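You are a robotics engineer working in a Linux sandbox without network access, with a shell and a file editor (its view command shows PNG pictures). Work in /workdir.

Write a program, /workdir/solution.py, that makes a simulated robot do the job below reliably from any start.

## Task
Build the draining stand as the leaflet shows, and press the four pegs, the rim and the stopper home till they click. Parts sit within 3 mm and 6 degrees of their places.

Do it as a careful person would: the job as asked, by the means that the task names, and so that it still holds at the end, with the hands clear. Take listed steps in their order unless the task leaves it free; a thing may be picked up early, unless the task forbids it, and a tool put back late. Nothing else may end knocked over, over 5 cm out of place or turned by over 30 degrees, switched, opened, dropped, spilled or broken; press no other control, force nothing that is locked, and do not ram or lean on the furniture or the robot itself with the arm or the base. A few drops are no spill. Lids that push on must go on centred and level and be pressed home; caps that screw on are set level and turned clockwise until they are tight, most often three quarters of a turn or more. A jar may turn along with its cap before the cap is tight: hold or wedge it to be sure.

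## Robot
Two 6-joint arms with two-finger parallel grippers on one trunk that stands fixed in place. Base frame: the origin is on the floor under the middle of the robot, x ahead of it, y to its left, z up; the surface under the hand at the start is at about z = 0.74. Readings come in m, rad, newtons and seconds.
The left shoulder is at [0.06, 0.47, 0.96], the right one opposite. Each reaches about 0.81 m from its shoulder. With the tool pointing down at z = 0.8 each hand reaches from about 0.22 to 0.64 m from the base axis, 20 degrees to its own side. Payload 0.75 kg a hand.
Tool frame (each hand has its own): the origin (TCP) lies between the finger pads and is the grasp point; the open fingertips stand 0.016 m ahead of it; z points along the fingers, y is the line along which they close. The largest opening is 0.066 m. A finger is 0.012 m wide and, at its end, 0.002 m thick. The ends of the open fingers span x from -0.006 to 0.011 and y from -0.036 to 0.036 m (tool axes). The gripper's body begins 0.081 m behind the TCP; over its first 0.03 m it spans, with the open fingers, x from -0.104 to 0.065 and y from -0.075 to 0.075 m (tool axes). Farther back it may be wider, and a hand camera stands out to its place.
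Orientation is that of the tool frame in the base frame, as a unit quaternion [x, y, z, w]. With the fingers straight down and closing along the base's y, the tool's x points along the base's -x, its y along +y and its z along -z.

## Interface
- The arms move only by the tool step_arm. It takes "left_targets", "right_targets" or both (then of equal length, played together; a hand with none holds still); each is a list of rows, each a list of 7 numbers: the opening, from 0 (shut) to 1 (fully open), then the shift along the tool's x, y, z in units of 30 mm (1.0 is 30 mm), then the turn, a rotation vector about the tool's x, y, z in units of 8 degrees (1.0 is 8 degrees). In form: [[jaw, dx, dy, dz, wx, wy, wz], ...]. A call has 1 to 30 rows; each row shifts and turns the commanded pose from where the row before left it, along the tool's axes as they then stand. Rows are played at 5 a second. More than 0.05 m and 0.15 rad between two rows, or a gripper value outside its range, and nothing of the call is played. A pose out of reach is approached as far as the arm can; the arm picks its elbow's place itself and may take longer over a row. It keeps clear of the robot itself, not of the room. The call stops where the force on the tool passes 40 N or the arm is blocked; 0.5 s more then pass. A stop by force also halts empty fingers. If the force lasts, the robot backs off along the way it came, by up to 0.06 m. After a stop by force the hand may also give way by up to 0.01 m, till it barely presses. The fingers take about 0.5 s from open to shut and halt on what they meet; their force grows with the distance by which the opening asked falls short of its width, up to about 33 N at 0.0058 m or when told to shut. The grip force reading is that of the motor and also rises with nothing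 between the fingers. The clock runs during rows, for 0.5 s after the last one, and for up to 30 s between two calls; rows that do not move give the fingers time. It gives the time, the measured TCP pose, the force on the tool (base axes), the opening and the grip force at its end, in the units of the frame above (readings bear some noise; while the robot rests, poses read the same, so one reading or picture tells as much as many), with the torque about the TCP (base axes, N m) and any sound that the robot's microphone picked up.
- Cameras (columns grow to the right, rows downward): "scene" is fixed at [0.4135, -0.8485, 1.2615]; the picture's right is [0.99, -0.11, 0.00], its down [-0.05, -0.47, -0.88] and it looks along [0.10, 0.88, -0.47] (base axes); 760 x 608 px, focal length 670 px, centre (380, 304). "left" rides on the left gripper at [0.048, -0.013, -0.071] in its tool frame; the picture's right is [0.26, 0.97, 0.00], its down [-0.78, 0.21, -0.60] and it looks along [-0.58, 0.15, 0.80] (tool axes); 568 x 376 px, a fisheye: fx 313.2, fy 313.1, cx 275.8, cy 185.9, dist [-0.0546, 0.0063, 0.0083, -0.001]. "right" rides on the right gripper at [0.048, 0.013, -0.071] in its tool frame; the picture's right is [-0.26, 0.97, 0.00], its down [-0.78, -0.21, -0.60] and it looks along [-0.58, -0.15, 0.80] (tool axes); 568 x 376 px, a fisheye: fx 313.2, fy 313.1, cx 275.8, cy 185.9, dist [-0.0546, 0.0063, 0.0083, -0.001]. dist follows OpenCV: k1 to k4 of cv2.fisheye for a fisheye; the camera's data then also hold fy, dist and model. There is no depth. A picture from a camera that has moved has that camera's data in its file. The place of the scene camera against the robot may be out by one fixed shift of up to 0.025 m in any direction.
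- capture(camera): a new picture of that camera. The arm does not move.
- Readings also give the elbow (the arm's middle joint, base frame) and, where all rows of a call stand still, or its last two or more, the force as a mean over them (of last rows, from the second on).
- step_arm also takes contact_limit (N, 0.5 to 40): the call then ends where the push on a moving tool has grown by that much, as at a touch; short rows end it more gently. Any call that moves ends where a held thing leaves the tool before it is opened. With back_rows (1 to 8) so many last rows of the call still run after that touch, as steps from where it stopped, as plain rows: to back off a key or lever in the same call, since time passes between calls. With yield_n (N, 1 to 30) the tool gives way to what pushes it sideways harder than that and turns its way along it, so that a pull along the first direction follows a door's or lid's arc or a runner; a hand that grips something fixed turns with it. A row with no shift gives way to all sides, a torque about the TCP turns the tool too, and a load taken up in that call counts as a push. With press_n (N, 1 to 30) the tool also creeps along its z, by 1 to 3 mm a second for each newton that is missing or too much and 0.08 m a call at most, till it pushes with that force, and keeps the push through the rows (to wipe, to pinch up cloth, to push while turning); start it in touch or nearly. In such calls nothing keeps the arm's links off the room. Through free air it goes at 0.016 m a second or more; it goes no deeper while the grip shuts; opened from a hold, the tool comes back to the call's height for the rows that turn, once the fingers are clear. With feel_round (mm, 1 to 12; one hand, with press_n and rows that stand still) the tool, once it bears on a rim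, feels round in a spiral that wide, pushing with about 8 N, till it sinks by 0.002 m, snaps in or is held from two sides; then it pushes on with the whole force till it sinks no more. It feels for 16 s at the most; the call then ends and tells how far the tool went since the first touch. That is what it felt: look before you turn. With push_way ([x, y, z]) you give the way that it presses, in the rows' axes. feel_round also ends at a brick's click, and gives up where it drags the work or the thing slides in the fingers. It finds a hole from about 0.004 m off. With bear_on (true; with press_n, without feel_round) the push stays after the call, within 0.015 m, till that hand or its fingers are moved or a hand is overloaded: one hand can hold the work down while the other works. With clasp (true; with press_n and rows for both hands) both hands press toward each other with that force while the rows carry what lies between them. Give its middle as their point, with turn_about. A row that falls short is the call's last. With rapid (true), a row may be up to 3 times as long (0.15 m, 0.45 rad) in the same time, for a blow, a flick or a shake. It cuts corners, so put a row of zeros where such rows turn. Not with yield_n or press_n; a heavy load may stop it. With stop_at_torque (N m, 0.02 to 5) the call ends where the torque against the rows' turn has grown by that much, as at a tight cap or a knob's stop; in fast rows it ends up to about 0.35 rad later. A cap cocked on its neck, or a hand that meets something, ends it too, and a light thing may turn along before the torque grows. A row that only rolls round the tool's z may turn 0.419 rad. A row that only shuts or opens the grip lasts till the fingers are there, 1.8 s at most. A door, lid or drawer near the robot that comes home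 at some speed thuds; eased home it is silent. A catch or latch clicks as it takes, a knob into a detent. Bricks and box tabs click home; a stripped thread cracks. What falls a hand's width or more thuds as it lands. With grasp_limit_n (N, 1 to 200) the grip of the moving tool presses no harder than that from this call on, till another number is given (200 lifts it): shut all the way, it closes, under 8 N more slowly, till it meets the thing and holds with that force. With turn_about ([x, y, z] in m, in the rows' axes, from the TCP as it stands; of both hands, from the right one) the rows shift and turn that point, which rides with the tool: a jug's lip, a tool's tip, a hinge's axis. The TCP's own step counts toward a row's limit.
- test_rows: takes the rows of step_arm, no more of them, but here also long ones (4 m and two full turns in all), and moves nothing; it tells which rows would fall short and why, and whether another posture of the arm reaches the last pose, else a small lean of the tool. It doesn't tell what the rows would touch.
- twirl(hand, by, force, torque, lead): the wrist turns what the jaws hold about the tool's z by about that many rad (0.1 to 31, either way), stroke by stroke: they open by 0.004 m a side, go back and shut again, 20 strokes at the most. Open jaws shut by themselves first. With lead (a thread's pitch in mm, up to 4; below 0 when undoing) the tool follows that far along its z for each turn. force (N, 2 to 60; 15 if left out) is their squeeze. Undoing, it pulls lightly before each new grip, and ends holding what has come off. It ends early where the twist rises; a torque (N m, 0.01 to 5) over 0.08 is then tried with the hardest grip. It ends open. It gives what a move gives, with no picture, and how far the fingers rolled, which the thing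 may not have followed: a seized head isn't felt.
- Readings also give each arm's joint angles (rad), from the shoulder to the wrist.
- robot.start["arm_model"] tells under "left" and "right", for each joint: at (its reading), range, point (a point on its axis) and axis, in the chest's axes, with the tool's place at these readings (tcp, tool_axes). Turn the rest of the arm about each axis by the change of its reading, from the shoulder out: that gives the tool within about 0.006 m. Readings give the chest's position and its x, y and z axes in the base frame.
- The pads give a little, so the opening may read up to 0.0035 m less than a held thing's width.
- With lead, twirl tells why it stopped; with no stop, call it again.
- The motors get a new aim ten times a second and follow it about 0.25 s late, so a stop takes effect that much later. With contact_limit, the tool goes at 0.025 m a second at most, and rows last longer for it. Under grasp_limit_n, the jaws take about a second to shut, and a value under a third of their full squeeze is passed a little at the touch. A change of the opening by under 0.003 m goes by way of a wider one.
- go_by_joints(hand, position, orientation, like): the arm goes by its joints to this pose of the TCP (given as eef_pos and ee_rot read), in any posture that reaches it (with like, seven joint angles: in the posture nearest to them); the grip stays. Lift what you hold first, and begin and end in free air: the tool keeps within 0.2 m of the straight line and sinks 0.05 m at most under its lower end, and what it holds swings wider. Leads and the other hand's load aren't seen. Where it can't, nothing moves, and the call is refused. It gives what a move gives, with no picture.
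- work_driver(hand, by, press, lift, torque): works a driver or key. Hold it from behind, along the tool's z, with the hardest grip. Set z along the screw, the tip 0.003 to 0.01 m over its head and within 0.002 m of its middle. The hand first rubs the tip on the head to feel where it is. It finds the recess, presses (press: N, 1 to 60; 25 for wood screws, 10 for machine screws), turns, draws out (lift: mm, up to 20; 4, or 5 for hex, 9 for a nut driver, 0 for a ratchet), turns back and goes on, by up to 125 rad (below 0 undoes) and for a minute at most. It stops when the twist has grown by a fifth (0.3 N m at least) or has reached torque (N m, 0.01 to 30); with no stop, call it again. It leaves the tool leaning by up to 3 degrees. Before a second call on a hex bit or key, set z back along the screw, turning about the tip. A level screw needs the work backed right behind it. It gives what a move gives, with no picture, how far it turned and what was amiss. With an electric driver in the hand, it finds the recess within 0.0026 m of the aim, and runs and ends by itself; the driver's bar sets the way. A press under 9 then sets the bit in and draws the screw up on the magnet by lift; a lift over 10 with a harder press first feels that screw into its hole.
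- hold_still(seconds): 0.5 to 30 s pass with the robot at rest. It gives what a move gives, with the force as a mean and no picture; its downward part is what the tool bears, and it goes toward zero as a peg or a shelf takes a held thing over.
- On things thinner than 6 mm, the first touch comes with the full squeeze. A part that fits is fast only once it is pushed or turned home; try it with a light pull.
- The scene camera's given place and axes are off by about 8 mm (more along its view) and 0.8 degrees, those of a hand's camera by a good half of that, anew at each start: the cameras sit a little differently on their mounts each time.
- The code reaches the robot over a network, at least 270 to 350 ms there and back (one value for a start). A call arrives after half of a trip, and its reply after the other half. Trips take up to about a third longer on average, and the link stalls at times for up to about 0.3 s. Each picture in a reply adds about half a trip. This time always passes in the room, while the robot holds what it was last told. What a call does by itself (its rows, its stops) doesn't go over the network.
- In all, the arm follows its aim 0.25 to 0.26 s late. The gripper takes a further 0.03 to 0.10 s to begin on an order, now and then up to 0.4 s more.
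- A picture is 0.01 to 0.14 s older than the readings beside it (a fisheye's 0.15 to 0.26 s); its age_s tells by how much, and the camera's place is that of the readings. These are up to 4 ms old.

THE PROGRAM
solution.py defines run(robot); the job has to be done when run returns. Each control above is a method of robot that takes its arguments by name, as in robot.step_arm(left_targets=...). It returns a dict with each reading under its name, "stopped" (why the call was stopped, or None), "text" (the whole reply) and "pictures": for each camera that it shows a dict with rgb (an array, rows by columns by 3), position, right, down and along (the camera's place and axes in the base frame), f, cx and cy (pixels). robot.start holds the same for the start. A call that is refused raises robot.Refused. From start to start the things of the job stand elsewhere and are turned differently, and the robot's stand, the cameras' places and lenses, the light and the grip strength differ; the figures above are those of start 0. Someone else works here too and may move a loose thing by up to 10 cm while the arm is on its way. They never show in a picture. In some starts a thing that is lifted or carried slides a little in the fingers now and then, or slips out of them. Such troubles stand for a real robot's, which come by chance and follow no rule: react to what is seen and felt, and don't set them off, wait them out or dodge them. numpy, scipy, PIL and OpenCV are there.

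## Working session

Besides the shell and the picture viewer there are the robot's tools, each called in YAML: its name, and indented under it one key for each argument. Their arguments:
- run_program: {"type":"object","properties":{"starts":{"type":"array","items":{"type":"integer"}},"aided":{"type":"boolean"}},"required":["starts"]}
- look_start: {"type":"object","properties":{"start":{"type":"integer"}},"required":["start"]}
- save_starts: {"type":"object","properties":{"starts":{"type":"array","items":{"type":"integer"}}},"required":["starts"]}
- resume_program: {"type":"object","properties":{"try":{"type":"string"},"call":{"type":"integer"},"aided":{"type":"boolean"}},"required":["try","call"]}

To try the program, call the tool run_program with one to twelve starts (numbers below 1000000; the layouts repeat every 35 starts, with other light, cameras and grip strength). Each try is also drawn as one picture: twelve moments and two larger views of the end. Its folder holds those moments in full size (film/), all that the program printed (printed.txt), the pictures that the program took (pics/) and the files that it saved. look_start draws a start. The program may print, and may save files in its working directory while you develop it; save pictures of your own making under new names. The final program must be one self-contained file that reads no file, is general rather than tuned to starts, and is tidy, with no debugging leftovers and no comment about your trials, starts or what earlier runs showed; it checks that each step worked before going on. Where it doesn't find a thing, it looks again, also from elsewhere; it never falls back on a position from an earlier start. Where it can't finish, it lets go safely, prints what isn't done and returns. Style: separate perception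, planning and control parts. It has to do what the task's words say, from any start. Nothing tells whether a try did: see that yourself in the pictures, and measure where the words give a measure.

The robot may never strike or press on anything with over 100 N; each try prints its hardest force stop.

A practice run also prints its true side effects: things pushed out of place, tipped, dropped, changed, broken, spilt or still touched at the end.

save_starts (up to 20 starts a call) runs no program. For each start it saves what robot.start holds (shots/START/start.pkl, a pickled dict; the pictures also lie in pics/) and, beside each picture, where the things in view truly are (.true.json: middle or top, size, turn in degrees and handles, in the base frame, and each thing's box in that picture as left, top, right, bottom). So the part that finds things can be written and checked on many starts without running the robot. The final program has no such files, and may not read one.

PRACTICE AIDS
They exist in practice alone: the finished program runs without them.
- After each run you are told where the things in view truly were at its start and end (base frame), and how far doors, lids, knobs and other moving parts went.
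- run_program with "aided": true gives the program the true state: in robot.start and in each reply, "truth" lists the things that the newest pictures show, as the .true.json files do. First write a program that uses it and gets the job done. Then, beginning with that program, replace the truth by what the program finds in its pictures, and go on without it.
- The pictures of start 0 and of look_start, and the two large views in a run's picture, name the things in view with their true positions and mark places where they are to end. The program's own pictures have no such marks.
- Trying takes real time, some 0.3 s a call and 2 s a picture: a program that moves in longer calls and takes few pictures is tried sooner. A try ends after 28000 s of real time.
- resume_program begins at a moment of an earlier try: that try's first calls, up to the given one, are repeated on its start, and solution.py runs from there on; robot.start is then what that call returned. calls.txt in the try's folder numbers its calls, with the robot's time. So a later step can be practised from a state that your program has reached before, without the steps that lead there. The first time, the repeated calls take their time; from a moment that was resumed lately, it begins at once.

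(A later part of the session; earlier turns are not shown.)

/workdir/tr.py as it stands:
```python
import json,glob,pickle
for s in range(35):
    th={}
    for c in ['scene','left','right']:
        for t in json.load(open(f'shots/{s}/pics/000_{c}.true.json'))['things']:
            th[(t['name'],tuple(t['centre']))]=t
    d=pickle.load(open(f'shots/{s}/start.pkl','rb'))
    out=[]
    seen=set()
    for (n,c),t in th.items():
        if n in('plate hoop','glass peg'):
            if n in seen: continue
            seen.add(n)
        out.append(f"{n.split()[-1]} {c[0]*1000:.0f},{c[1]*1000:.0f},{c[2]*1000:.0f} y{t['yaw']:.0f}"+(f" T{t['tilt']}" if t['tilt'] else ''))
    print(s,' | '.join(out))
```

View /workdir/v/m24.png

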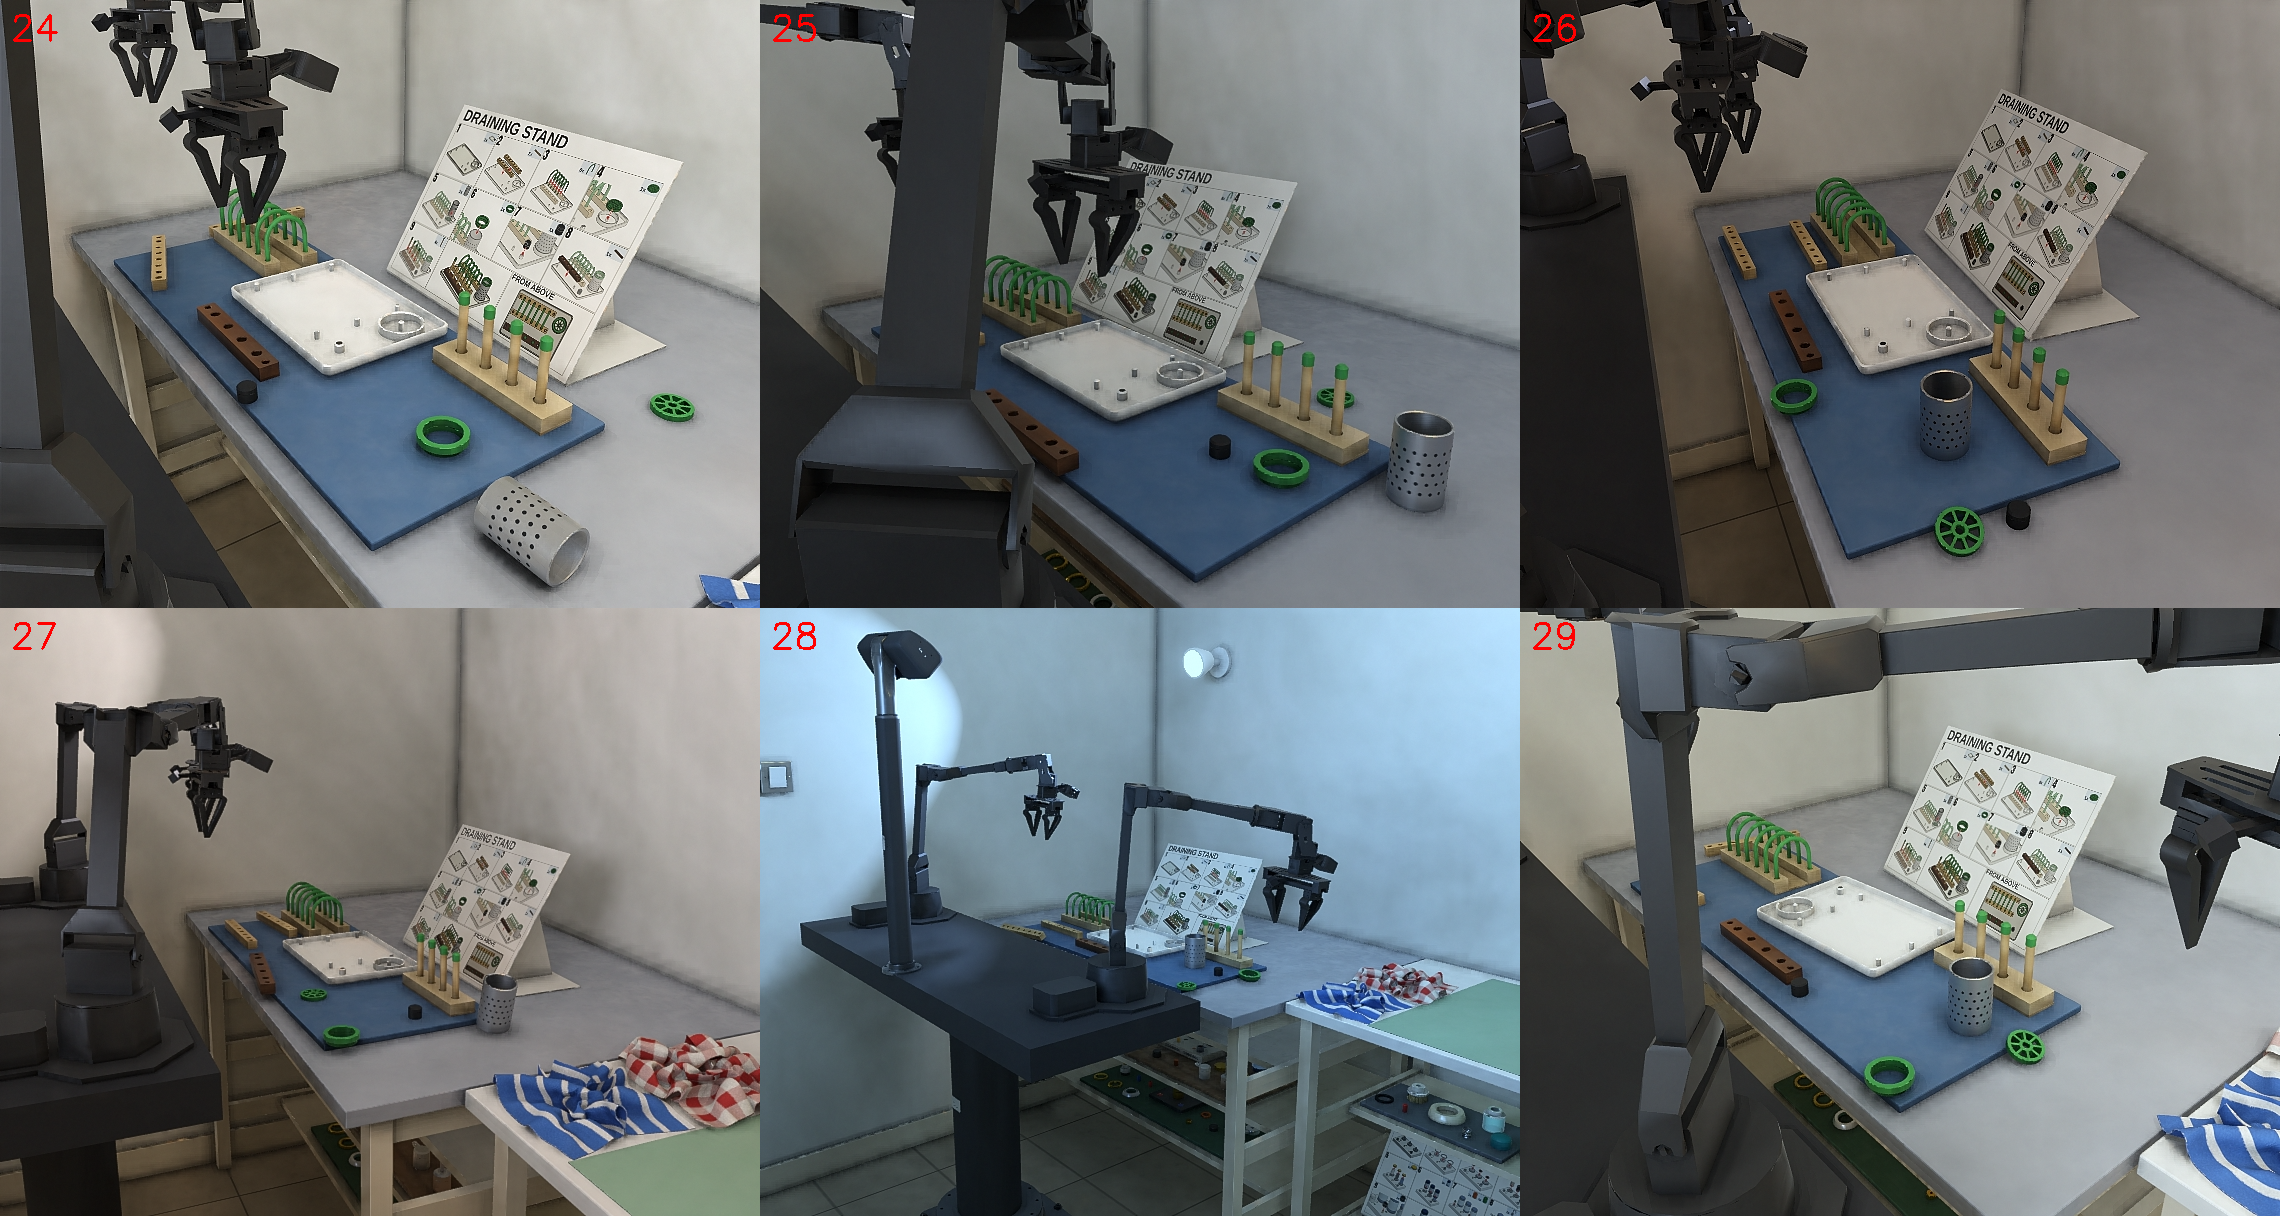

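```bash
cd /workdir; cat > leaf.py <<'E'
import pickle, numpy as np, cv2
def load(s): return pickle.load(open(f'shots/{s}/start.pkl','rb'))
im=load(10)['pictures']['scene']['rgb'][:,:,::-1]
src=np.float32([[503,126],[745,158],[612,420],[415,312]])
H=cv2.getPerspectiveTransform(src,np.float32([[0,0],[1400,0],[1400,1000],[0,1000]]))
cv2.imwrite('v/leaf.png',cv2.warpPerspective(im,H,(1400,1000),flags=cv2.INTER_CUBIC))
E
python3 leaf.py
```

```text
(no output)
```

View /workdir/v/leaf.png

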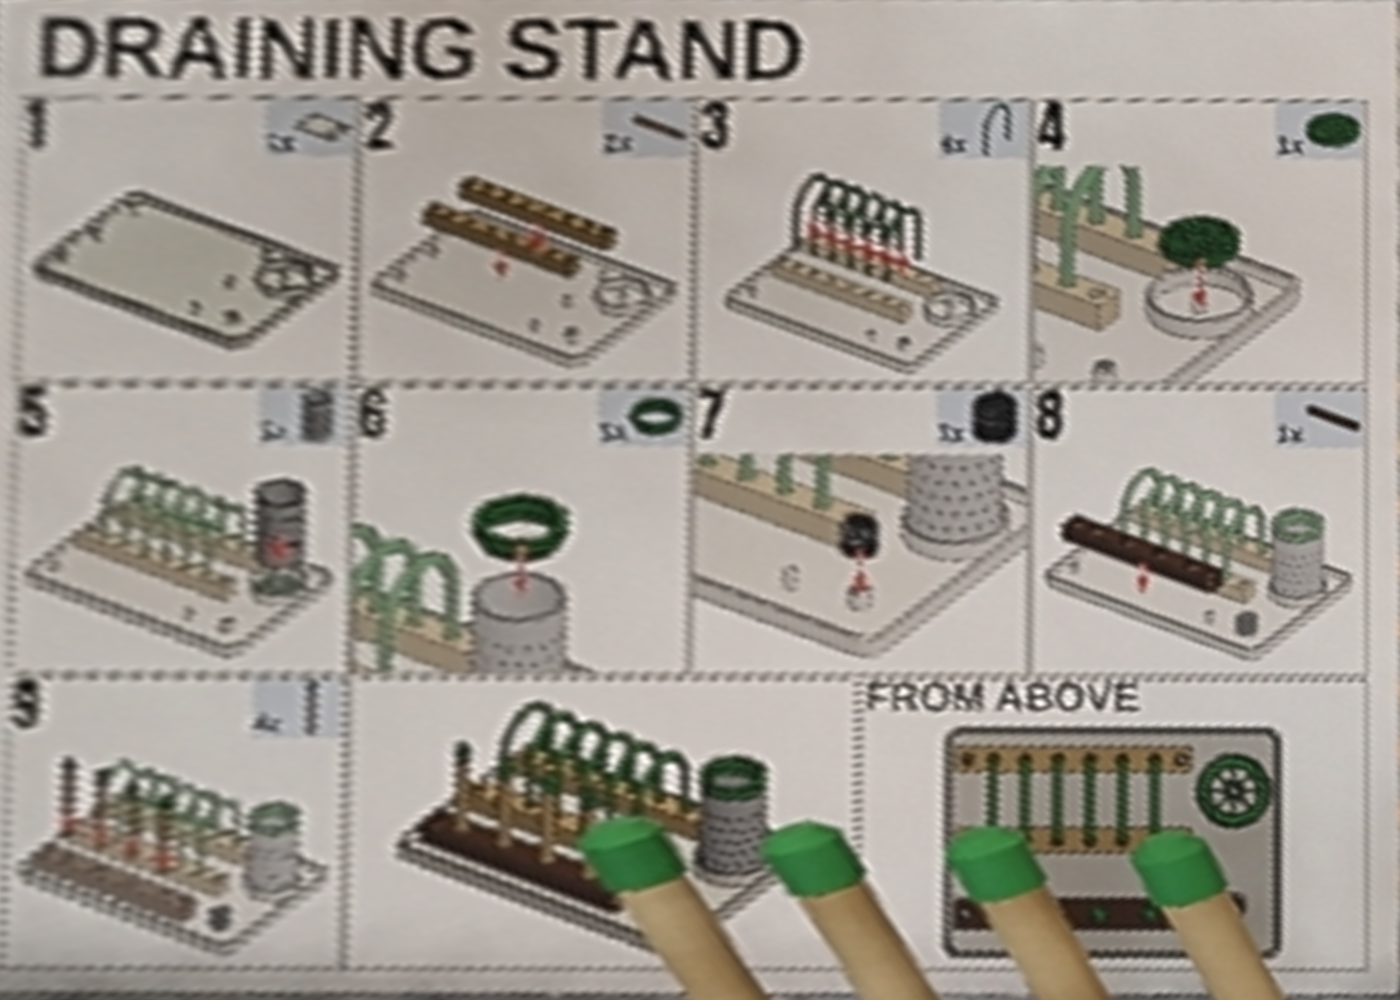

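```bash
cd /workdir; cat > solution.py <<'E'
import numpy as np, pickle, time, os
from scipy.spatial.transform import Rotation as Ro
def run(robot):
    log=[]
    print(os.getcwd(), os.cpu_count())
    def show(tag,r,h='left'):
        print(tag, r['time_s'], r[h+'_eef_pos'], r[h+'_ee_rot'], r[h+'_contact_force'], r['stopped'], list(r['pictures'].keys()), round(time.time()-t0,1))
        log.append((tag,{k:v for k,v in r.items() if k!='pictures'}))
    t0=time.time()
    show('start',robot.start)
    r=robot.step_arm(left_targets=[[1,0,0,0,0,0,0]]*2); show('zero',r); print(r['text']); print(r.keys())
    r=robot.step_arm(left_targets=[[1,0,0,0,0,0,0]]*2); show('zero',r)
    r=robot.step_arm(left_targets=[[1,0,0,1,0,0,0]]*3); show('down90',r)
    r=robot.hold_still(seconds=1); show('hold',r)
    r=robot.step_arm(left_targets=[[1,0,0,0,0,0,0]]*2); show('zero',r)
    for ax in range(3):
        for sg in (1,-1):
            for i in range(8):
                row=[1,0,0,0,0,0,0]; row[1+ax]=sg*1/30
                r=robot.step_arm(left_targets=[row]); show(f'ax{ax} {sg}',r)
    r=robot.go_by_joints(hand='left',position=[0.45,0.2,0.92],orientation=[0,1,0,0]); show('gbj',r); print(r['text'])
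    r=robot.capture(camera='left'); print(r['text']); print(r.keys())
    r=robot.test_rows(left_targets=[[1,-3,-5,0,0,0,0],[1,-3,-3,0,0,0,0]]); print(r['text']); print(r.keys())
    r=robot.step_arm(left_targets=[[0,0,0,0,0,0,0]]*3); show('shut',r); print(r['text'])
    r=robot.capture(camera='left')
    print(r.get('truth'))
    pickle.dump(log,open('log.pkl','wb'))
E
```

```text
(no output)
```

run_program:
  starts: [0]
  aided: true

```text
start 0: the program ran to its end; ended at 62 s after 58 calls; force stops 0; side effects: none; picture: runs/004_start0/film.png
truly, at the start (base frame, m): draining base middle [0.525, 0.065, 0.763], turned -90.0 degrees; plate rail middle [0.365, 0.33, 0.761], turned -90.0 degrees; plate rail middle [0.42, 0.33, 0.761], turned -90.0 degrees; peg bar middle [0.329, 0.007, 0.762], turned -90.0 degrees; plate hoop middle [0.55, 0.435, 0.802], turned -90.0 degrees; plate hoop middle [0.55, 0.399, 0.802], turned -90.0 degrees; plate hoop middle [0.55, 0.363, 0.802], turned -90.0 degrees; plate hoop middle [0.55, 0.327, 0.802], turned -90.0 degrees; plate hoop middle [0.55, 0.291, 0.802], turned -90.0 degrees; plate hoop middle [0.55, 0.255, 0.802], turned -90.0 degrees; drain grid middle [0.381, -0.257, 0.756], turned -68.0 degrees; cutlery sleeve middle [0.498, -0.407, 0.768], turned 174.0 degrees; glass peg middle [0.585, -0.147, 0.806], turned -90.0 degrees; glass peg middle [0.585, -0.192, 0.806], turned -90.0 degrees; glass peg middle [0.585, -0.237, 0.806], turned -90.0 degrees; glass peg middle [0.585, -0.282, 0.806], turned -90.0 degrees
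truly, at the end (base frame, m): draining base middle [0.525, 0.065, 0.763], turned -90.0 degrees; plate rail middle [0.365, 0.33, 0.761], turned -90.0 degrees; plate rail middle [0.42, 0.33, 0.761], turned -90.0 degrees; peg bar middle [0.329, 0.007, 0.762], turned -90.0 degrees; plate hoop middle [0.55, 0.435, 0.802], turned -90.0 degrees; plate hoop middle [0.55, 0.399, 0.802], turned -90.0 degrees; plate hoop middle [0.55, 0.363, 0.802], turned -90.0 degrees; plate hoop middle [0.55, 0.327, 0.802], turned -90.0 degrees; plate hoop middle [0.55, 0.291, 0.802], turned -90.0 degrees; plate hoop middle [0.55, 0.255, 0.802], turned -90.0 degrees; drain grid middle [0.381, -0.257, 0.756], turned -68.0 degrees; cutlery sleeve middle [0.498, -0.407, 0.768], turned 174.0 degrees; glass peg middle [0.585, -0.147, 0.806], turned -90.0 degrees; glass peg middle [0.585, -0.192, 0.806], turned -90.0 degrees; glass peg middle [0.585, -0.237, 0.806], turned -90.0 degrees; glass peg middle [0.585, -0.282, 0.806], turned -90.0 degrees
 1.283, 0.002, 1.564, 0.911]
right_elbow: [0.1527, -0.3536, 1.2287]
left joints allow a turn about the tool's z of: [3.665, -2.443]
chest position: [-0.0001, -0.0, 0.96]
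chest axes: [[1.0, 0.0, 0.0], [0.0, 1.0, 0.0], [0.0, 0.0, 1.0]]
[{'name': 'draining base', 'centre': [0.525, 0.065, 0.763], 'size': [0.29, 0.2, 0.022], 'yaw': -90.0, 'tilt': 0, 'foot_top_z': [0.752, 0.774]}, {'name': 'plate rail', 'centre': [0.365, 0.33, 0.761], 'size': [0.204, 0.022, 0.018], 'yaw': -90.0, 'tilt': 0, 'foot_top_z': [0.752, 0.77]}, {'name': 'plate rail', 'centre': [0.42, 0.33, 0.761], 'size': [0.204, 0.022, 0.018], 'yaw': -90.0, 'tilt': 0, 'foot_top_z': [0.752, 0.77]}, {'name': 'peg bar', 'centre': [0.329, 0.007, 0.762], 'size': [0.204, 0.028, 0.02], 'yaw': -90.0, 'tilt': 0, 'foot_top_z': [0.752, 0.772]}, {'name': 'plate hoop', 'centre': [0.55, 0.435, 0.802], 'size': [0.008, 0.08, 0.092], 'yaw': -90.0, 'tilt': 0, 'foot_top_z': [0.756, 0.848]}, {'name': 'plate hoop', 'centre': [0.55, 0.399, 0.802], 'size': [0.008, 0.08, 0.092], 'yaw': -90.0, 'tilt': 0, 'foot_top_z': [0.756, 0.848]}, {'name': 'plate hoop', 'centre': [0.55, 0.363, 0.802], 'size': [0.008, 0.08, 0.092], 'yaw': -90.0, 'tilt': 0, 'foot_top_z': [0.756, 0.848]}, {'name': 'plate hoop', 'centre': [0.55, 0.327, 0.802], 'size': [0.008, 0.08, 0.092], 'yaw': -90.0, 'tilt': 0, 'foot_top_z': [0.756, 0.848]}, {'name': 'plate hoop', 'centre': [0.55, 0.291, 0.802], 'size': [0.008, 0.08, 0.092], 'yaw': -90.0, 'tilt': 0, 'foot_top_z': [0.756, 0.848]}, {'name': 'plate hoop', 'centre': [0.55, 0.255, 0.802], 'size': [0.008, 0.08, 0.092], 'yaw': -90.0, 'tilt': 0, 'foot_top_z': [0.756, 0.848]}, {'name': 'drain grid', 'centre': [0.381, -0.257, 0.756], 'size': [0.049, 0.049, 0.008], 'yaw': -68.0, 'tilt': 0, 'foot_top_z': [0.752, 0.76]}, {'name': 'cutlery sleeve', 'centre': [0.498, -0.407, 0.768], 'size': [0.057, 0.057, 0.085], 'yaw': 174.0, 'tilt': 90, 'foot_top_z': [0.728, 0.807]}, {'name': 'glass peg', 'centre': [0.585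, -0.147, 0.806], 'size': [0.014, 0.014, 0.1], 'yaw': -90.0, 'tilt': 0, 'foot_top_z': [0.756, 0.856]}, {'name': 'glass peg', 'centre': [0.585, -0.192, 0.806], 'size': [0.014, 0.014, 0.1], 'yaw': -90.0, 'tilt': 0, 'foot_top_z': [0.756, 0.856]}, {'name': 'glass peg', 'centre': [0.585, -0.237, 0.806], 'size': [0.014, 0.014, 0.1], 'yaw': -90.0, 'tilt': 0, 'foot_top_z': [0.756, 0.856]}, {'name': 'glass peg', 'centre': [0.585, -0.282, 0.806], 'size': [0.014, 0.014, 0.1], 'yaw': -90.0, 'tilt': 0, 'foot_top_z': [0.756, 0.856]}]
```

```bash
cd /workdir; ls runs/004_start0 runs/004_start0/pics | head -30; cut -c1-260 runs/004_start0/printed.txt | head -150
```

```text
runs/004_start0:
calls.txt
film
film.png
log.pkl
pics
printed.txt
solution.py

runs/004_start0/pics:
000_left.json
000_left.png
000_right.json
000_right.png
000_scene.json
000_scene.png
066_left.json
066_left.png
069_left.json
069_left.png
/workdir/runs/004_start0 2
start 0.0 [0.4184, 0.2369, 0.9964] [0.001, 1.0, 0.004, -0.004] [0.1, 0.8, -0.8] None ['scene', 'right', 'left'] 0.0
zero 1.1 [0.4184, 0.2369, 0.9964] [0.001, 1.0, 0.004, -0.005] [-0.2, 0.0, -0.1] None [] 0.6
time_s: 1.1
left_eef_pos: [0.4184, 0.2369, 0.9964]
left_ee_rot: [0.001, 1.0, 0.004, -0.005]
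left_contact_force: [-0.2, 0.0, -0.1]
left_mean force: [-1.13, 0.32, -0.22]
left_torque: [-0.04, -0.1, -0.01]
left_finger_gap: 0.0661
left_grasp_force: 0.0
left_joint angles: [0.578, 0.253, 0.0, 1.449, 0.0, 1.452, 0.576]
left_elbow: [0.1742, 0.3967, 1.2346]
right_eef_pos: [0.3333, -0.1182, 1.0212]
right_ee_rot: [0.001, 1.0, -0.005, -0.003]
right_contact_force: [-1.4, -1.1, -1.5]
right_mean force: [-1.16, -0.99, -1.06]
right_torque: [0.15, -0.23, -0.01]
right_finger_gap: 0.0658
right_grasp_force: 0.2
right_joint angles: [0.911, 0.309, 0.0, 1.283, 0.0, 1.56, 0.911]
right_elbow: [0.1527, -0.3536, 1.2287]
left joints allow a turn about the tool's z of: [3.491, -2.443]
chest position: [-0.0001, -0.0, 0.96]
chest axes: [[1.0, 0.0, 0.0], [0.0, 1.0, 0.0], [0.0, 0.0, 1.0]]
dict_keys(['stopped', 'text', 'time_s', 'left_eef_pos', 'left_ee_rot', 'left_contact_force', 'left_mean force', 'left_torque', 'left_finger_gap', 'left_grasp_force', 'left_joint angles', 'left_elbow', 'right_eef_pos', 'right_ee_rot', 'right_contact_force', 'ri
zero 2.4 [0.4184, 0.2369, 0.9964] [0.0, 1.0, 0.004, -0.005] [-0.2, 0.7, -0.3] None [] 1.1
down90 3.8 [0.4202, 0.2358, 0.9148] [0.0, 1.0, 0.0, 0.001] [2.4, -2.0, 4.7] None [] 1.7
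hold 5.7 [0.4202, 0.2358, 0.9135] [0.001, 1.0, 0.0, 0.001] [1.4, -0.6, 4.3] None [] 2.5
zero 6.9 [0.42, 0.2359, 0.9131] [0.001, 1.0, 0.0, 0.001] [0.9, -0.2, 5.4] None [] 3.3
ax0 1 8.0 [0.4191, 0.2364, 0.9123] [0.001, 1.0, 0.001, -0.001] [5.3, -2.4, 4.9] None [] 3.8
ax0 1 9.1 [0.4179, 0.237, 0.9107] [0.001, 1.0, 0.002, -0.002] [5.4, -3.6, 3.9] None [] 4.2
ax0 1 10.1 [0.4165, 0.2378, 0.9089] [0.001, 1.0, 0.003, -0.003] [6.2, -3.4, 3.1] None [] 4.7
ax0 1 11.2 [0.4158, 0.2373, 0.9084] [0.001, 1.0, 0.003, -0.004] [6.7, -3.0, 3.4] None [] 5.1
ax0 1 12.2 [0.415, 0.2374, 0.9079] [0.001, 1.0, 0.003, -0.004] [6.8, -4.4, 3.3] None [] 5.8
ax0 1 13.3 [0.4146, 0.2373, 0.9073] [0.001, 1.0, 0.004, -0.005] [6.4, -3.6, 3.0] None [] 6.3
ax0 1 14.3 [0.4122, 0.2375, 0.9055] [0.001, 1.0, 0.005, -0.008] [8.2, -4.8, 1.4] None [] 6.7
ax0 1 15.4 [0.4113, 0.2374, 0.9044] [0.001, 1.0, 0.006, -0.008] [9.0, -5.6, 2.6] None [] 7.2
ax0 -1 16.4 [0.4111, 0.2374, 0.9043] [0.001, 1.0, 0.006, -0.008] [8.0, -3.5, 0.5] None [] 7.8
ax0 -1 17.5 [0.411, 0.2374, 0.9043] [0.001, 1.0, 0.006, -0.008] [1.0, -0.9, -0.3] None [] 8.6
ax0 -1 18.5 [0.411, 0.2373, 0.9044] [0.001, 1.0, 0.006, -0.008] [-2.4, 1.0, -1.7] None [] 9.1
ax0 -1 19.6 [0.4112, 0.2372, 0.9046] [0.001, 1.0, 0.006, -0.008] [-7.2, 4.6, -3.7] None [] 9.6
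ax0 -1 20.6 [0.4118, 0.2375, 0.9051] [0.001, 1.0, 0.005, -0.008] [-9.5, 4.7, -2.2] None [] 10.0
ax0 -1 21.7 [0.4131, 0.2377, 0.9055] [0.001, 1.0, 0.005, -0.007] [-9.2, 6.3, -2.7] None [] 10.5
ax0 -1 22.8 [0.4143, 0.2378, 0.9067] [0.001, 1.0, 0.003, -0.005] [-9.8, 6.2, -2.7] None [] 11.2
ax0 -1 23.8 [0.4162, 0.2366, 0.9087] [0.001, 1.0, 0.003, -0.003] [-11.4, 7.0, -1.9] None [] 11.7
ax1 1 24.9 [0.4167, 0.237, 0.9091] [0.001, 1.0, 0.003, -0.003] [-7.3, 4.9, -0.1] None [] 12.2
ax1 1 25.9 [0.4175, 0.2381, 0.9091] [0.001, 1.0, 0.003, -0.003] [-2.2, 0.4, 0.1] None [] 12.6
ax1 1 27.0 [0.4176, 0.2382, 0.9091] [0.001, 1.0, 0.003, -0.003] [-2.7, 0.6, 0.7] None [] 13.1
ax1 1 28.0 [0.4178, 0.2388, 0.9089] [0.001, 1.0, 0.003, -0.003] [1.6, -2.2, 1.7] None [] 13.7
ax1 1 29.1 [0.4183, 0.2395, 0.9088] [0.001, 1.0, 0.003, -0.003] [2.1, -2.6, 1.8] None [] 14.2
ax1 1 30.1 [0.418, 0.2409, 0.9076] [0.0, 1.0, 0.003, -0.004] [7.0, -4.2, 3.5] None [] 14.7
ax1 1 31.2 [0.4181, 0.242, 0.9075] [0.001, 1.0, 0.003, -0.005] [5.4, -4.6, 2.5] None [] 15.2
ax1 1 32.2 [0.4185, 0.2436, 0.9067] [0.001, 1.0, 0.004, -0.006] [6.6, -6.0, 2.6] None [] 15.7
ax1 -1 33.3 [0.4184, 0.2438, 0.9065] [0.0, 1.0, 0.004, -0.006] [4.3, -1.9, 0.9] None [] 16.5
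ax1 -1 34.3 [0.4184, 0.2438, 0.9065] [0.001, 1.0, 0.004, -0.006] [1.4, 0.6, -0.4] None [] 16.9
ax1 -1 35.4 [0.418, 0.2433, 0.9065] [0.0, 1.0, 0.004, -0.006] [-0.9, 2.0, -1.1] None [] 17.6
ax1 -1 36.5 [0.4174, 0.2427, 0.9068] [0.0, 1.0, 0.004, -0.006] [0.7, 0.0, 0.2] None [] 18.2
ax1 -1 37.5 [0.417, 0.2419, 0.9065] [0.0, 1.0, 0.004, -0.006] [-5.8, 5.2, -2.4] None [] 18.7
ax1 -1 38.6 [0.4173, 0.2409, 0.9071] [0.0, 1.0, 0.003, -0.005] [-9.7, 6.3, -2.7] None [] 19.5
ax1 -1 39.6 [0.4168, 0.2401, 0.9075] [0.001, 1.0, 0.003, -0.005] [-6.4, 4.8, -0.8] None [] 19.9
ax1 -1 40.7 [0.4176, 0.2395, 0.9081] [0.001, 1.0, 0.003, -0.004] [-9.5, 7.7, -3.0] None [] 20.4
ax2 1 41.7 [0.4177, 0.2393, 0.9083] [0.001, 1.0, 0.003, -0.004] [-6.4, 5.1, -0.3] None [] 20.8
ax2 1 42.8 [0.4178, 0.2392, 0.9083] [0.001, 1.0, 0.003, -0.004] [-4.8, 5.1, 1.7] None [] 21.3
ax2 1 43.8 [0.4179, 0.2387, 0.9083] [0.001, 1.0, 0.003, -0.003] [-4.2, 4.6, 1.4] None [] 22.1
ax2 1 44.9 [0.4181, 0.2384, 0.9071] [0.001, 1.0, 0.003, -0.003] [-4.7, 4.0, 2.5] None [] 22.5
ax2 1 45.9 [0.4186, 0.238, 0.9069] [0.001, 1.0, 0.002, -0.002] [-0.6, 1.4, 3.7] None [] 23.1
ax2 1 47.0 [0.4188, 0.2376, 0.9064] [0.001, 1.0, 0.001, -0.001] [-1.1, 0.8, 4.1] None [] 23.6
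ax2 1 48.0 [0.4188, 0.2375, 0.9062] [0.001, 1.0, 0.001, -0.001] [-1.4, 1.0, 3.2] None [] 24.0
ax2 1 49.1 [0.42, 0.2367, 0.9054] [0.001, 1.0, 0.0, 0.001] [3.2, -2.0, 5.8] None [] 24.7
ax2 -1 50.2 [0.4198, 0.2368, 0.905] [0.001, 1.0, 0.0, 0.001] [1.9, -0.3, 3.4] None [] 25.2
ax2 -1 51.2 [0.4194, 0.237, 0.9048] [0.001, 1.0, 0.0, 0.001] [1.1, -1.0, 2.4] None [] 25.6
ax2 -1 52.3 [0.4191, 0.2371, 0.9045] [0.001, 1.0, 0.001, 0.0] [0.8, -0.2, 1.6] None [] 26.1
ax2 -1 53.3 [0.4186, 0.2372, 0.9043] [0.001, 1.0, 0.002, -0.001] [1.1, 1.0, 0.2] None [] 26.7
ax2 -1 54.4 [0.4181, 0.2378, 0.9043] [0.001, 1.0, 0.003, -0.003] [-4.4, 3.1, -0.6] None [] 27.4
ax2 -1 55.4 [0.4176, 0.2381, 0.9044] [0.001, 1.0, 0.004, -0.004] [-3.1, 2.9, -1.8] None [] 27.9
ax2 -1 56.5 [0.4171, 0.238, 0.9046] [0.001, 1.0, 0.004, -0.005] [-4.1, 2.7, -1.4] None [] 28.4
ax2 -1 57.5 [0.4167, 0.2382, 0.9048] [0.001, 1.0, 0.004, -0.006] [-4.8, 3.5, -3.3] None [] 28.8
gbj 58.9 [0.4476, 0.2035, 0.9145] [0.001, 1.0, 0.003, -0.003] [-12.1, 9.4, -2.8] None [] 29.4
time_s: 58.9
left_eef_pos: [0.4476, 0.2035, 0.9145]
left_ee_rot: [0.001, 1.0, 0.003, -0.003]
left_contact_force: [-12.1, 9.4, -2.8]
left_torque: [-0.17, -0.31, -0.03]
left_finger_gap: 0.0661
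left_grasp_force: 0.2
left_joint angles: [0.602, 0.456, 0.0, 1.415, 0.0, 1.279, 0.6]
left_elbow: [0.2136, 0.3669, 1.2035]
right_eef_pos: [0.3331, -0.1184, 1.0212]
right_ee_rot: [0.001, 1.0, -0.005, -0.004]
right_contact_force: [-0.5, 0.6, -0.2]
right_torque: [-0.01, -0.02, 0.05]
right_finger_gap: 0.0658
right_grasp_force: 0.0
right_joint angles: [0.909, 0.311, 0.0, 1.283, 0.002, 1.564, 0.911]
right_elbow: [0.1527, -0.3536, 1.2287]
chest position: [-0.0001, -0.0, 0.96]
chest axes: [[1.0, 0.0, 0.0], [0.0, 1.0, 0.0], [0.0, 0.0, 1.0]]
taken
dict_keys(['stopped', 'text', 'taken', 'truth', 'pictures'])
left hand would fall short: row 1, 2 (row 1: the arm is stretched; short by 0.055 m and 0.0 rad; no clear posture reaches the last pose from here)
dict_keys(['stopped', 'text', 'left hand would fall short', 'truth', 'pictures'])
shut 61.6 [0.4481, 0.2023, 0.9146] [0.001, 1.0, 0.003, -0.005] [-12.2, 8.5, -2.4] None [] 31.6
time_s: 61.6
left_eef_pos: [0.4481, 0.2023, 0.9146]
left_ee_rot: [0.001, 1.0, 0.003, -0.005]
left_contact_force: [-12.2, 8.5, -2.4]
left_mean force: [-12.72, 8.99, -2.19]
left_torque: [-0.14, -0.31, -0.02]
left_finger_gap: 0.0002
left_grasp_force: 25.8
left_joint angles: [0.604, 0.461, 0.0, 1.407, 0.002, 1.286, 0.6]
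left_elbow: [0.2129, 0.3633, 1.2018]
right_eef_pos: [0.3331, -0.1184, 1.0211]
right_ee_rot: [0.001, 1.0, -0.005, -0.004]
right_contact_force: [0.3, 0.1, -0.4]
right_mean force: [-0.09, 0.24, 0.07]
right_torque: [0.03, -0.01, 0.0]
right_finger_gap: 0.0658
right_grasp_force: 0.1
right_joint angles: [0.909, 0.311, 0.0, 1.283, 0.002, 1.564, 0.911]
right_elbow: [0.1527, -0.3536, 1.2287]
left joints allow a turn about the tool's z of: [3.665, -2.443]
chest position: [-0.0001, -0.0, 0.96]
chest axes: [[1.0, 0.0, 0.0], [0.0, 1.0, 0.0], [0.0, 0.0, 1.0]]
[{'name': 'draining base', 'centre': [0.525, 0.065, 0.763], 'size': [0.29, 0.2, 0.022], 'yaw': -90.0, 'tilt': 0, 'foot_top_z': [0.752, 0.774]}, {'name': 'plate rail', 'centre': [0.365, 0.33, 0.761], 'size': [0.204, 0.022, 0.018], 'yaw': -90.0, 'tilt': 0, 'foot
```

```bash
cd /workdir; mkdir -p dev
cat > dev/k0.py <<'E'
import numpy as np, pickle
from scipy.spatial.transform import Rotation as Ro
np.set_printoptions(precision=4,suppress=True,linewidth=200)
d=pickle.load(open('/workdir/shots/0/start.pkl','rb'))
def rot(a,t):
    a=np.asarray(a,float); K=np.array([[0,-a[2],a[1]],[a[2],0,-a[0]],[-a[1],a[0],0]])
    return np.eye(3)+np.sin(t)*K+(1-np.cos(t))*K@K
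class Arm:
    def __init__(s,m):
        idx=[0,1,3,4,5,6]
        s.q0=np.array(m['at'])[idx]; s.p=np.array(m['point'])[idx]+[0,0,.96]; a=np.array(m['axis'])[idx]; s.a=a/np.linalg.norm(a,axis=1)[:,None]
        s.T=np.eye(4); s.T[:3,:3]=Ro.from_matrix(np.array(m['tool_axes']).T).as_matrix(); s.T[:3,3]=np.array(m['tcp'])+[0,0,.96]
    def fk(s,q,jac=False):
        T=np.eye(4); ax=[];pt=[]
        for i in range(6):
            ax.append(T[:3,:3]@s.a[i]); pt.append(T[:3,:3]@s.p[i]+T[:3,3])
            R=rot(s.a[i],q[i]-s.q0[i]); M=np.eye(4); M[:3,:3]=R; M[:3,3]=s.p[i]-R@s.p[i]; T=T@M
        T=T@s.T
        if not jac: return T
        ax=np.array(ax);pt=np.array(pt)
        return T,np.vstack([np.cross(ax,T[:3,3]-pt).T,ax.T]),ax,pt
    def ik(s,G,q):
        q=np.array(q,float)
        for _ in range(20):
            T,J,_,_=s.fk(q,True); e=np.r_[G[:3,3]-T[:3,3],Ro.from_matrix(G[:3,:3]@T[:3,:3].T).as_rotvec()]
            q+=np.linalg.solve(J.T@J+1e-8*np.eye(6),J.T@e)
        return q
def pose(r,h):
    T=np.eye(4); T[:3,:3]=Ro.from_quat(r[h+'_ee_rot']).as_matrix(); T[:3,3]=r[h+'_eef_pos']; return T
if __name__=='__main__':
    for h in ('left','right'):
        A=Arm(d['arm_model'][h]); T,J,ax,pt=A.fk(np.zeros(6),True); print(h);print(T);print(ax);print(pt)
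    A=Arm(d['arm_model']['left'])
    log=pickle.load(open('/workdir/runs/004_start0/log.pkl','rb'))
    C=pose(d,'left')
    for tag,r in log:
        if tag=='down90': C[:3,3]+=C[:3,2]*.09
        if tag.startswith('ax'): C[:3,3]+=C[:3,int(tag[2])]*.001*int(tag.split()[1])
        if tag=='gbj': C=pose({'l_ee_rot':[0,1,0,0],'l_eef_pos':[.45,.2,.92]},'l')
        qm=np.array(r['left_joint angles'])[[0,1,3,4,5,6]]
        q=A.ik(pose(r,'left'),qm); qc=A.ik(C,qm); T,J,_,_=A.fk(q,True)
        tau=J.T@np.r_[r['left_contact_force'],r['left_torque']]
        print(tag.ljust(7),np.round((q-qm)*1000,1),np.round((qc-q)*1000,1),np.round(tau,2))
E
python3 dev/k0.py
```

```text
left
[[ 1.      0.0008 -0.0006  0.1196]
 [-0.0008  1.     -0.0001  0.47  ]
 [ 0.0006  0.0001  1.      1.7598]
 [ 0.      0.      0.      1.    ]]
[[ 0.      0.     -1.    ]
 [ 0.0001  1.      0.    ]
 [ 0.0001  1.     -0.    ]
 [-0.0001  0.     -1.    ]
 [-0.0001  1.      0.    ]
 [-0.0002  0.     -1.    ]]
[[0.06   0.47   0.912 ]
 [0.06   0.47   0.96  ]
 [0.1196 0.47   1.26  ]
 [0.1197 0.47   1.4601]
 [0.1197 0.4701 1.56  ]
 [0.1197 0.47   1.6648]]
right
[[ 1.     -0.0009 -0.0008  0.1195]
 [ 0.0009  1.      0.0001 -0.47  ]
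 [ 0.0008 -0.0001  1.      1.7596]
 [ 0.      0.      0.      1.    ]]
[[ 0.      0.      1.    ]
 [-0.      1.      0.    ]
 [-0.      1.      0.    ]
 [ 0.      0.      1.    ]
 [-0.      1.     -0.    ]
 [ 0.0001  0.0001  1.    ]]
[[ 0.06   -0.47    0.9119]
 [ 0.06   -0.47    0.96  ]
 [ 0.1196 -0.47    1.26  ]
 [ 0.1196 -0.47    1.46  ]
 [ 0.1196 -0.47    1.5599]
 [ 0.1195 -0.47    1.6646]]
start   [-0.3 -1.3  1.3 -1.8 -1.8 -0.8] [0. 0. 0. 0. 0. 0.] [-0.3   0.25  0.24 -0.15 -0.01 -0.01]
zero    [-0.8 -0.1  0.6 -0.8  0.3 -1.4] [ 0.5 -1.1  1.6 -1.1 -2.2  0.6] [ 0.06 -0.07 -0.04 -0.   -0.07 -0.01]
zero    [-0.8 -0.1  0.6 -0.7  0.3  0.6] [ 0.5 -1.1  1.6 -1.1 -2.2 -1.3] [-0.2  -0.01  0.11 -0.09 -0.    0.  ]
down90  [ 1.   0.8 -0.3 -0.6 -0.1  0.5] [  0.2   8.9  16.5  -1.4 -12.7  -1.2] [ 0.2  -1.88 -1.99  0.06 -0.34 -0.04]
hold    [-1.   0.4 -1.1 -0.6  0.1 -1.5] [ 0.2  7.3 14.3 -1.4 -8.9  0.8] [-0.1  -1.58 -1.32 -0.05  0.04 -0.01]
zero    [-0.9  0.2  0.6 -0.6  0.5 -1.4] [ 0.2  7.5 12.6 -1.4 -7.4  0.7] [-0.11 -2.06 -1.48 -0.02  0.12 -0.03]
ax0 1   [-1.   0.8 -1.4 -0.1  2.4 -1.7] [  1.5   4.4  14.5  -1.9 -10.6   2.3] [-0.36 -2.06 -2.85 -0.16 -0.83 -0.02]
ax0 1   [-0.4  0.4 -0.  -0.7 -0.8 -0.8] [ 2.2  2.2 12.1 -1.2 -8.8  2.7] [ 0.07 -1.64 -2.77 -0.01 -0.94 -0.04]
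ax0 1   [ 0.1 -0.5  0.9 -1.4 -2.1 -0. ] [ 2.9  0.6  8.1 -0.6 -5.9  3.2] [-0.23 -1.28 -2.69 -0.09 -1.   -0.  ]
ax0 1   [ 0.5  0.3 -0.4 -0.2 -1.8 -1.1] [ 2.9 -2.7 11.3 -1.8 -7.5  3.6] [-0.46 -1.51 -2.92 -0.23 -1.13 -0.03]
ax0 1   [-0.7 -1.3  1.8 -0.2 -2.5 -0.3] [ 3.3 -3.7 10.9 -1.8 -6.2  4. ] [ 0.01 -1.45 -3.11 -0.02 -1.24 -0.03]
ax0 1   [ 0.3  0.3  0.5 -0.8 -1.  -0.1] [ 3.6 -7.8 15.1 -1.1 -9.   4.1] [-0.19 -1.35 -2.84 -0.11 -1.15 -0.02]
ax0 1   [ 0.2  0.   0.6  1.   0.3 -0.9] [  3.  -10.   11.9  -2.9  -9.6   4.2] [-0.18 -0.75 -3.06 -0.1  -1.53 -0.04]
ax0 1   [ 0.4  0.1  0.6 -0.7 -1.6 -0. ] [  2.2 -12.6  11.8  -1.1  -8.1   2.6] [-0.13 -1.32 -3.74 -0.05 -1.74 -0.  ]
ax0 -1  [ 0.6 -0.3 -0.5 -0.7 -2.2  0.2] [ 0.6 -9.7  7.  -1.2 -6.2  1.1] [-0.63 -0.43 -2.64 -0.25 -1.46 -0.  ]
ax0 -1  [ 0.8 -0.6 -0.1 -0.7 -0.3  0.4] [-0.8 -6.9  2.7 -1.2 -4.7 -0.4] [ 0.12  0.27 -0.13  0.01 -0.05 -0.04]
ax0 -1  [ 1.  -0.5 -0.5 -0.7  0.1  0.6] [-2.3 -4.4 -0.7 -1.2 -3.7 -1.9] [0.2  0.91 1.33 0.11 0.56 0.01]
ax0 -1  [ 0.9 -0.1  0.1 -0.7  1.   0.5] [-3.6 -2.3 -3.2 -1.2 -3.3 -3.1] [0.04 1.92 3.64 0.04 1.58 0.02]
ax0 -1  [-1.3 -0.4 -1.2  1.  -0.4 -0.3] [-2.7  0.6 -5.8 -3.  -2.5 -1.5] [0.51 1.45 3.92 0.25 2.04 0.05]
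ax0 -1  [-0.8  0.9 -0.8 -0.2  0.2 -1.4] [-2.4  1.7 -6.1 -1.8 -1.8 -1.7] [-0.13  1.63  4.18 -0.    2.1   0.04]
ax0 -1  [-1.1 -1.1  1.   1.  -2.1 -2.2] [-1.4  6.3 -8.8 -3.   1.9 -0.2] [0.05 1.45 4.12 0.02 1.99 0.03]
ax0 -1  [-0.2  1.  -0.7 -1.3  2.  -0.3] [-3.6  6.7 -2.1 -0.7 -1.9 -3.3] [0.17 1.11 4.37 0.08 2.28 0.  ]
ax1 1   [ 0.4  1.1 -2.3 -1.3  1.5 -0.7] [-4.2  5.   2.  -0.7 -4.3 -3.9] [-0.08  0.19  2.51 -0.    1.45  0.03]
ax1 1   [ 0.2  1.3 -0.6 -1.4  1.6  0.1] [-2.9  3.1  4.9 -0.7 -5.3 -2.7] [ 0.39 -0.12  0.45  0.13  0.23 -0.02]
ax1 1   [-0.1  1.4 -0.7 -1.4  1.7 -0.2] [-4.6  1.4  7.6 -0.7 -6.2 -4.3] [ 0.38 -0.32  0.47  0.17  0.36  0.03]
ax1 1   [ 0.5  1.2  0.3 -1.4  0.8  0.3] [-5.1 -0.   9.  -0.7 -6.2 -4.8] [ 0.38 -0.87 -1.29  0.21 -0.52  0.04]
ax1 1   [ 0.5  1.4 -1.7 -1.4  0.6 -0.7] [-5.1 -1.9 11.5 -0.7 -6.9 -4.8] [ 0.42 -0.88 -1.46  0.21 -0.59  0.03]
ax1 1   [ 0.6  1.  -0.6 -0.3 -2.3  2. ] [-4.2 -3.   8.9 -1.9 -4.8 -5.4] [-0.13 -1.68 -3.32 -0.03 -1.38  0.03]
ax1 1   [-0.2  0.6  0.4  0.8 -1.2 -1.2] [-3.4 -4.3 10.4 -3.  -6.7 -2.2] [ 0.4  -1.14 -2.62  0.21 -1.1   0.02]
ax1 1   [-0.6  1.7 -1.5  0.1  1.2 -1.3] [-2.  -7.  11.7 -2.3 -8.1 -1.1] [ 0.62 -1.17 -3.11  0.28 -1.34  0.04]
ax1 -1  [-0.9  1.4 -0.2  0.1  0.3  0.4] [ 0.3 -5.1  8.  -2.3 -6.3 -0.8] [-0.31 -0.43 -1.53 -0.18 -0.73  0.02]
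ax1 -1  [-0.8  1.4 -0.2  0.1  0.3 -1.6] [ 2.2 -3.5  5.6 -2.3 -5.4  3.1] [-0.52  0.07 -0.22 -0.21 -0.23 -0.01]
ax1 -1  [-0.4  1.2  0.1  0.2  0.2 -0.1] [ 2.7 -1.7  2.7 -2.3 -4.5  1.7] [-0.46  0.49  0.81 -0.27  0.28 -0.05]
ax1 -1  [-0.4  0.3  0.5  0.2  0.8  0.8] [ 2.8  0.9 -0.1 -2.3 -4.2  1.7] [-0.14 -0.02 -0.14 -0.08 -0.02 -0.02]
ax1 -1  [-0.3  0.9  0.5  0.2  0.1  0.9] [ 2.7  1.9 -2.7 -2.3 -2.6  1.6] [-0.51  1.36  3.04 -0.25  1.46 -0.02]
ax1 -1  [-1.   0.9  0.4  0.9 -0.5 -0.1] [ 3.3  3.6 -3.1 -3.  -1.1  2.5] [-0.03  1.55  4.21  0.02  2.09  0.  ]
ax1 -1  [ 0.2  0.4  0.7  0.9  0.7 -1.9] [ 3.1  5.7 -4.9 -3.  -1.4  4.2] [-0.21  0.72  2.72 -0.1   1.55 -0.03]
ax1 -1  [-1.1 -0.4 -1.4 -0.2 -0.2 -1.7] [ 4.4  6.2 -3.4 -1.8 -1.7  5.1] [-0.57  1.67  4.44 -0.24  2.18  0.01]
ax2 1   [-0.9 -0.1 -0.6 -0.2  0.7 -1.5] [ 4.1  7.1 -0.5 -1.8 -5.5  4.8] [-0.35  0.49  2.61 -0.17  1.57  0.  ]
ax2 1   [-0.8  0.3 -1.2 -0.2  1.  -1.4] [ 4.   8.   1.8 -1.8 -8.6  4.7] [-0.72 -0.11  1.95 -0.32  1.62  0.  ]
ax2 1   [ 0.6  0.4 -1.3 -1.4  2.3  0.4] [ 2.7  9.2  3.5 -0.6 -9.9  2.9] [-0.65  0.07  1.88 -0.31  1.56 -0.02]
ax2 1   [ 0.9  0.9 -0.9 -1.4  1.4  0.8] [ 2.3  7.9  4.7 -0.6 -9.9  2.6] [-0.31 -0.4   1.6  -0.19  1.57 -0.03]
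ax2 1   [ 0.8  1.5 -1.  -0.8  2.2 -1.6] [ 2.4  8.7  6.4 -1.3 -9.6  3. ] [-0.32 -1.17 -0.27 -0.17  0.6  -0.04]
ax2 1   [-1.   0.6  0.6 -0.1 -1.3 -1.6] [ 2.2  9.9  6.4 -1.9 -8.   3. ] [-0.08 -1.35 -0.36  0.01  0.61  0.05]
ax2 1   [-0.8 -1.   0.6 -0.1  0.2 -1.4] [  2.   10.8   7.9  -1.9 -10.4   2.8] [-0.02 -0.93  0.02  0.03  0.7  -0.01]
ax2 1   [-0.5  1.7 -0.7 -0.6 -0.6 -0.9] [ 1.7  9.4 10.8 -1.4 -7.5  2.3] [-0.01 -2.35 -2.46  0.02 -0.41 -0.02]
ax2 -1  [-0.5  1.6 -1.  -0.6 -0.2 -0.9] [ 1.6  8.2  7.6 -1.4 -3.1  2.2] [-0.33 -1.45 -1.4  -0.17 -0.25 -0.01]
ax2 -1  [-0.3 -1.5  1.4 -0.6 -1.5 -0.8] [ 1.5  8.   3.6 -1.4  1.2  2.1] [ 0.1  -1.16 -1.19  0.02 -0.35 -0.  ]
ax2 -1  [ 0.1 -0.3  0.7 -1.3 -1.2 -0. ] [ 1.1  5.5  2.7 -0.7  1.8  1.4] [-0.07 -1.08 -1.04 -0.08 -0.5  -0.04]
ax2 -1  [ 0.8  0.2 -1.4 -1.9  0.1  0.9] [ 0.4  3.7  1.1 -0.1  2.4  0.4] [-0.55 -0.5  -0.57 -0.29 -0.47 -0.06]
ax2 -1  [ 0.1  0.6 -2.  -1.4  0.8 -0.1] [ 1.1  2.   0.2 -0.6  0.6  1.4] [-0.04  0.22  1.55 -0.05  0.73 -0.05]
ax2 -1  [ 0.4  0.4 -0.  -2.   0.8  0.5] [ 0.8  0.9 -1.5  0.   0.5  0.8] [-0.29  0.62  1.45 -0.15  0.45 -0.03]
ax2 -1  [ 0.7  0.  -0.2 -0.8 -1.   0.4] [ 0.5 -0.  -2.9 -1.2  1.3  1. ] [-0.01  0.52  1.6   0.    0.62  0.  ]
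ax2 -1  [ 0.3 -0.6  0.   0.3 -2.  -0.5] [ 0.9 -0.7 -4.8 -2.3  2.1  1.8] [-0.12  1.4   2.47 -0.04  0.85 -0.02]
gbj     [ 1.  -0.1  0.6 -1.1 -0.1  0.6] [  2.6   2.2 -22.7   1.6  12.2   4.1] [-0.39  1.66  4.86 -0.21  2.7  -0.03]
shut    [-0.5  0.7 -1.2 -0.7  0.3  0.4] [  2.   -3.6 -12.9  -0.8   4.9   4.2] [-0.01  1.47  4.62 -0.08  2.63 -0.02]
```

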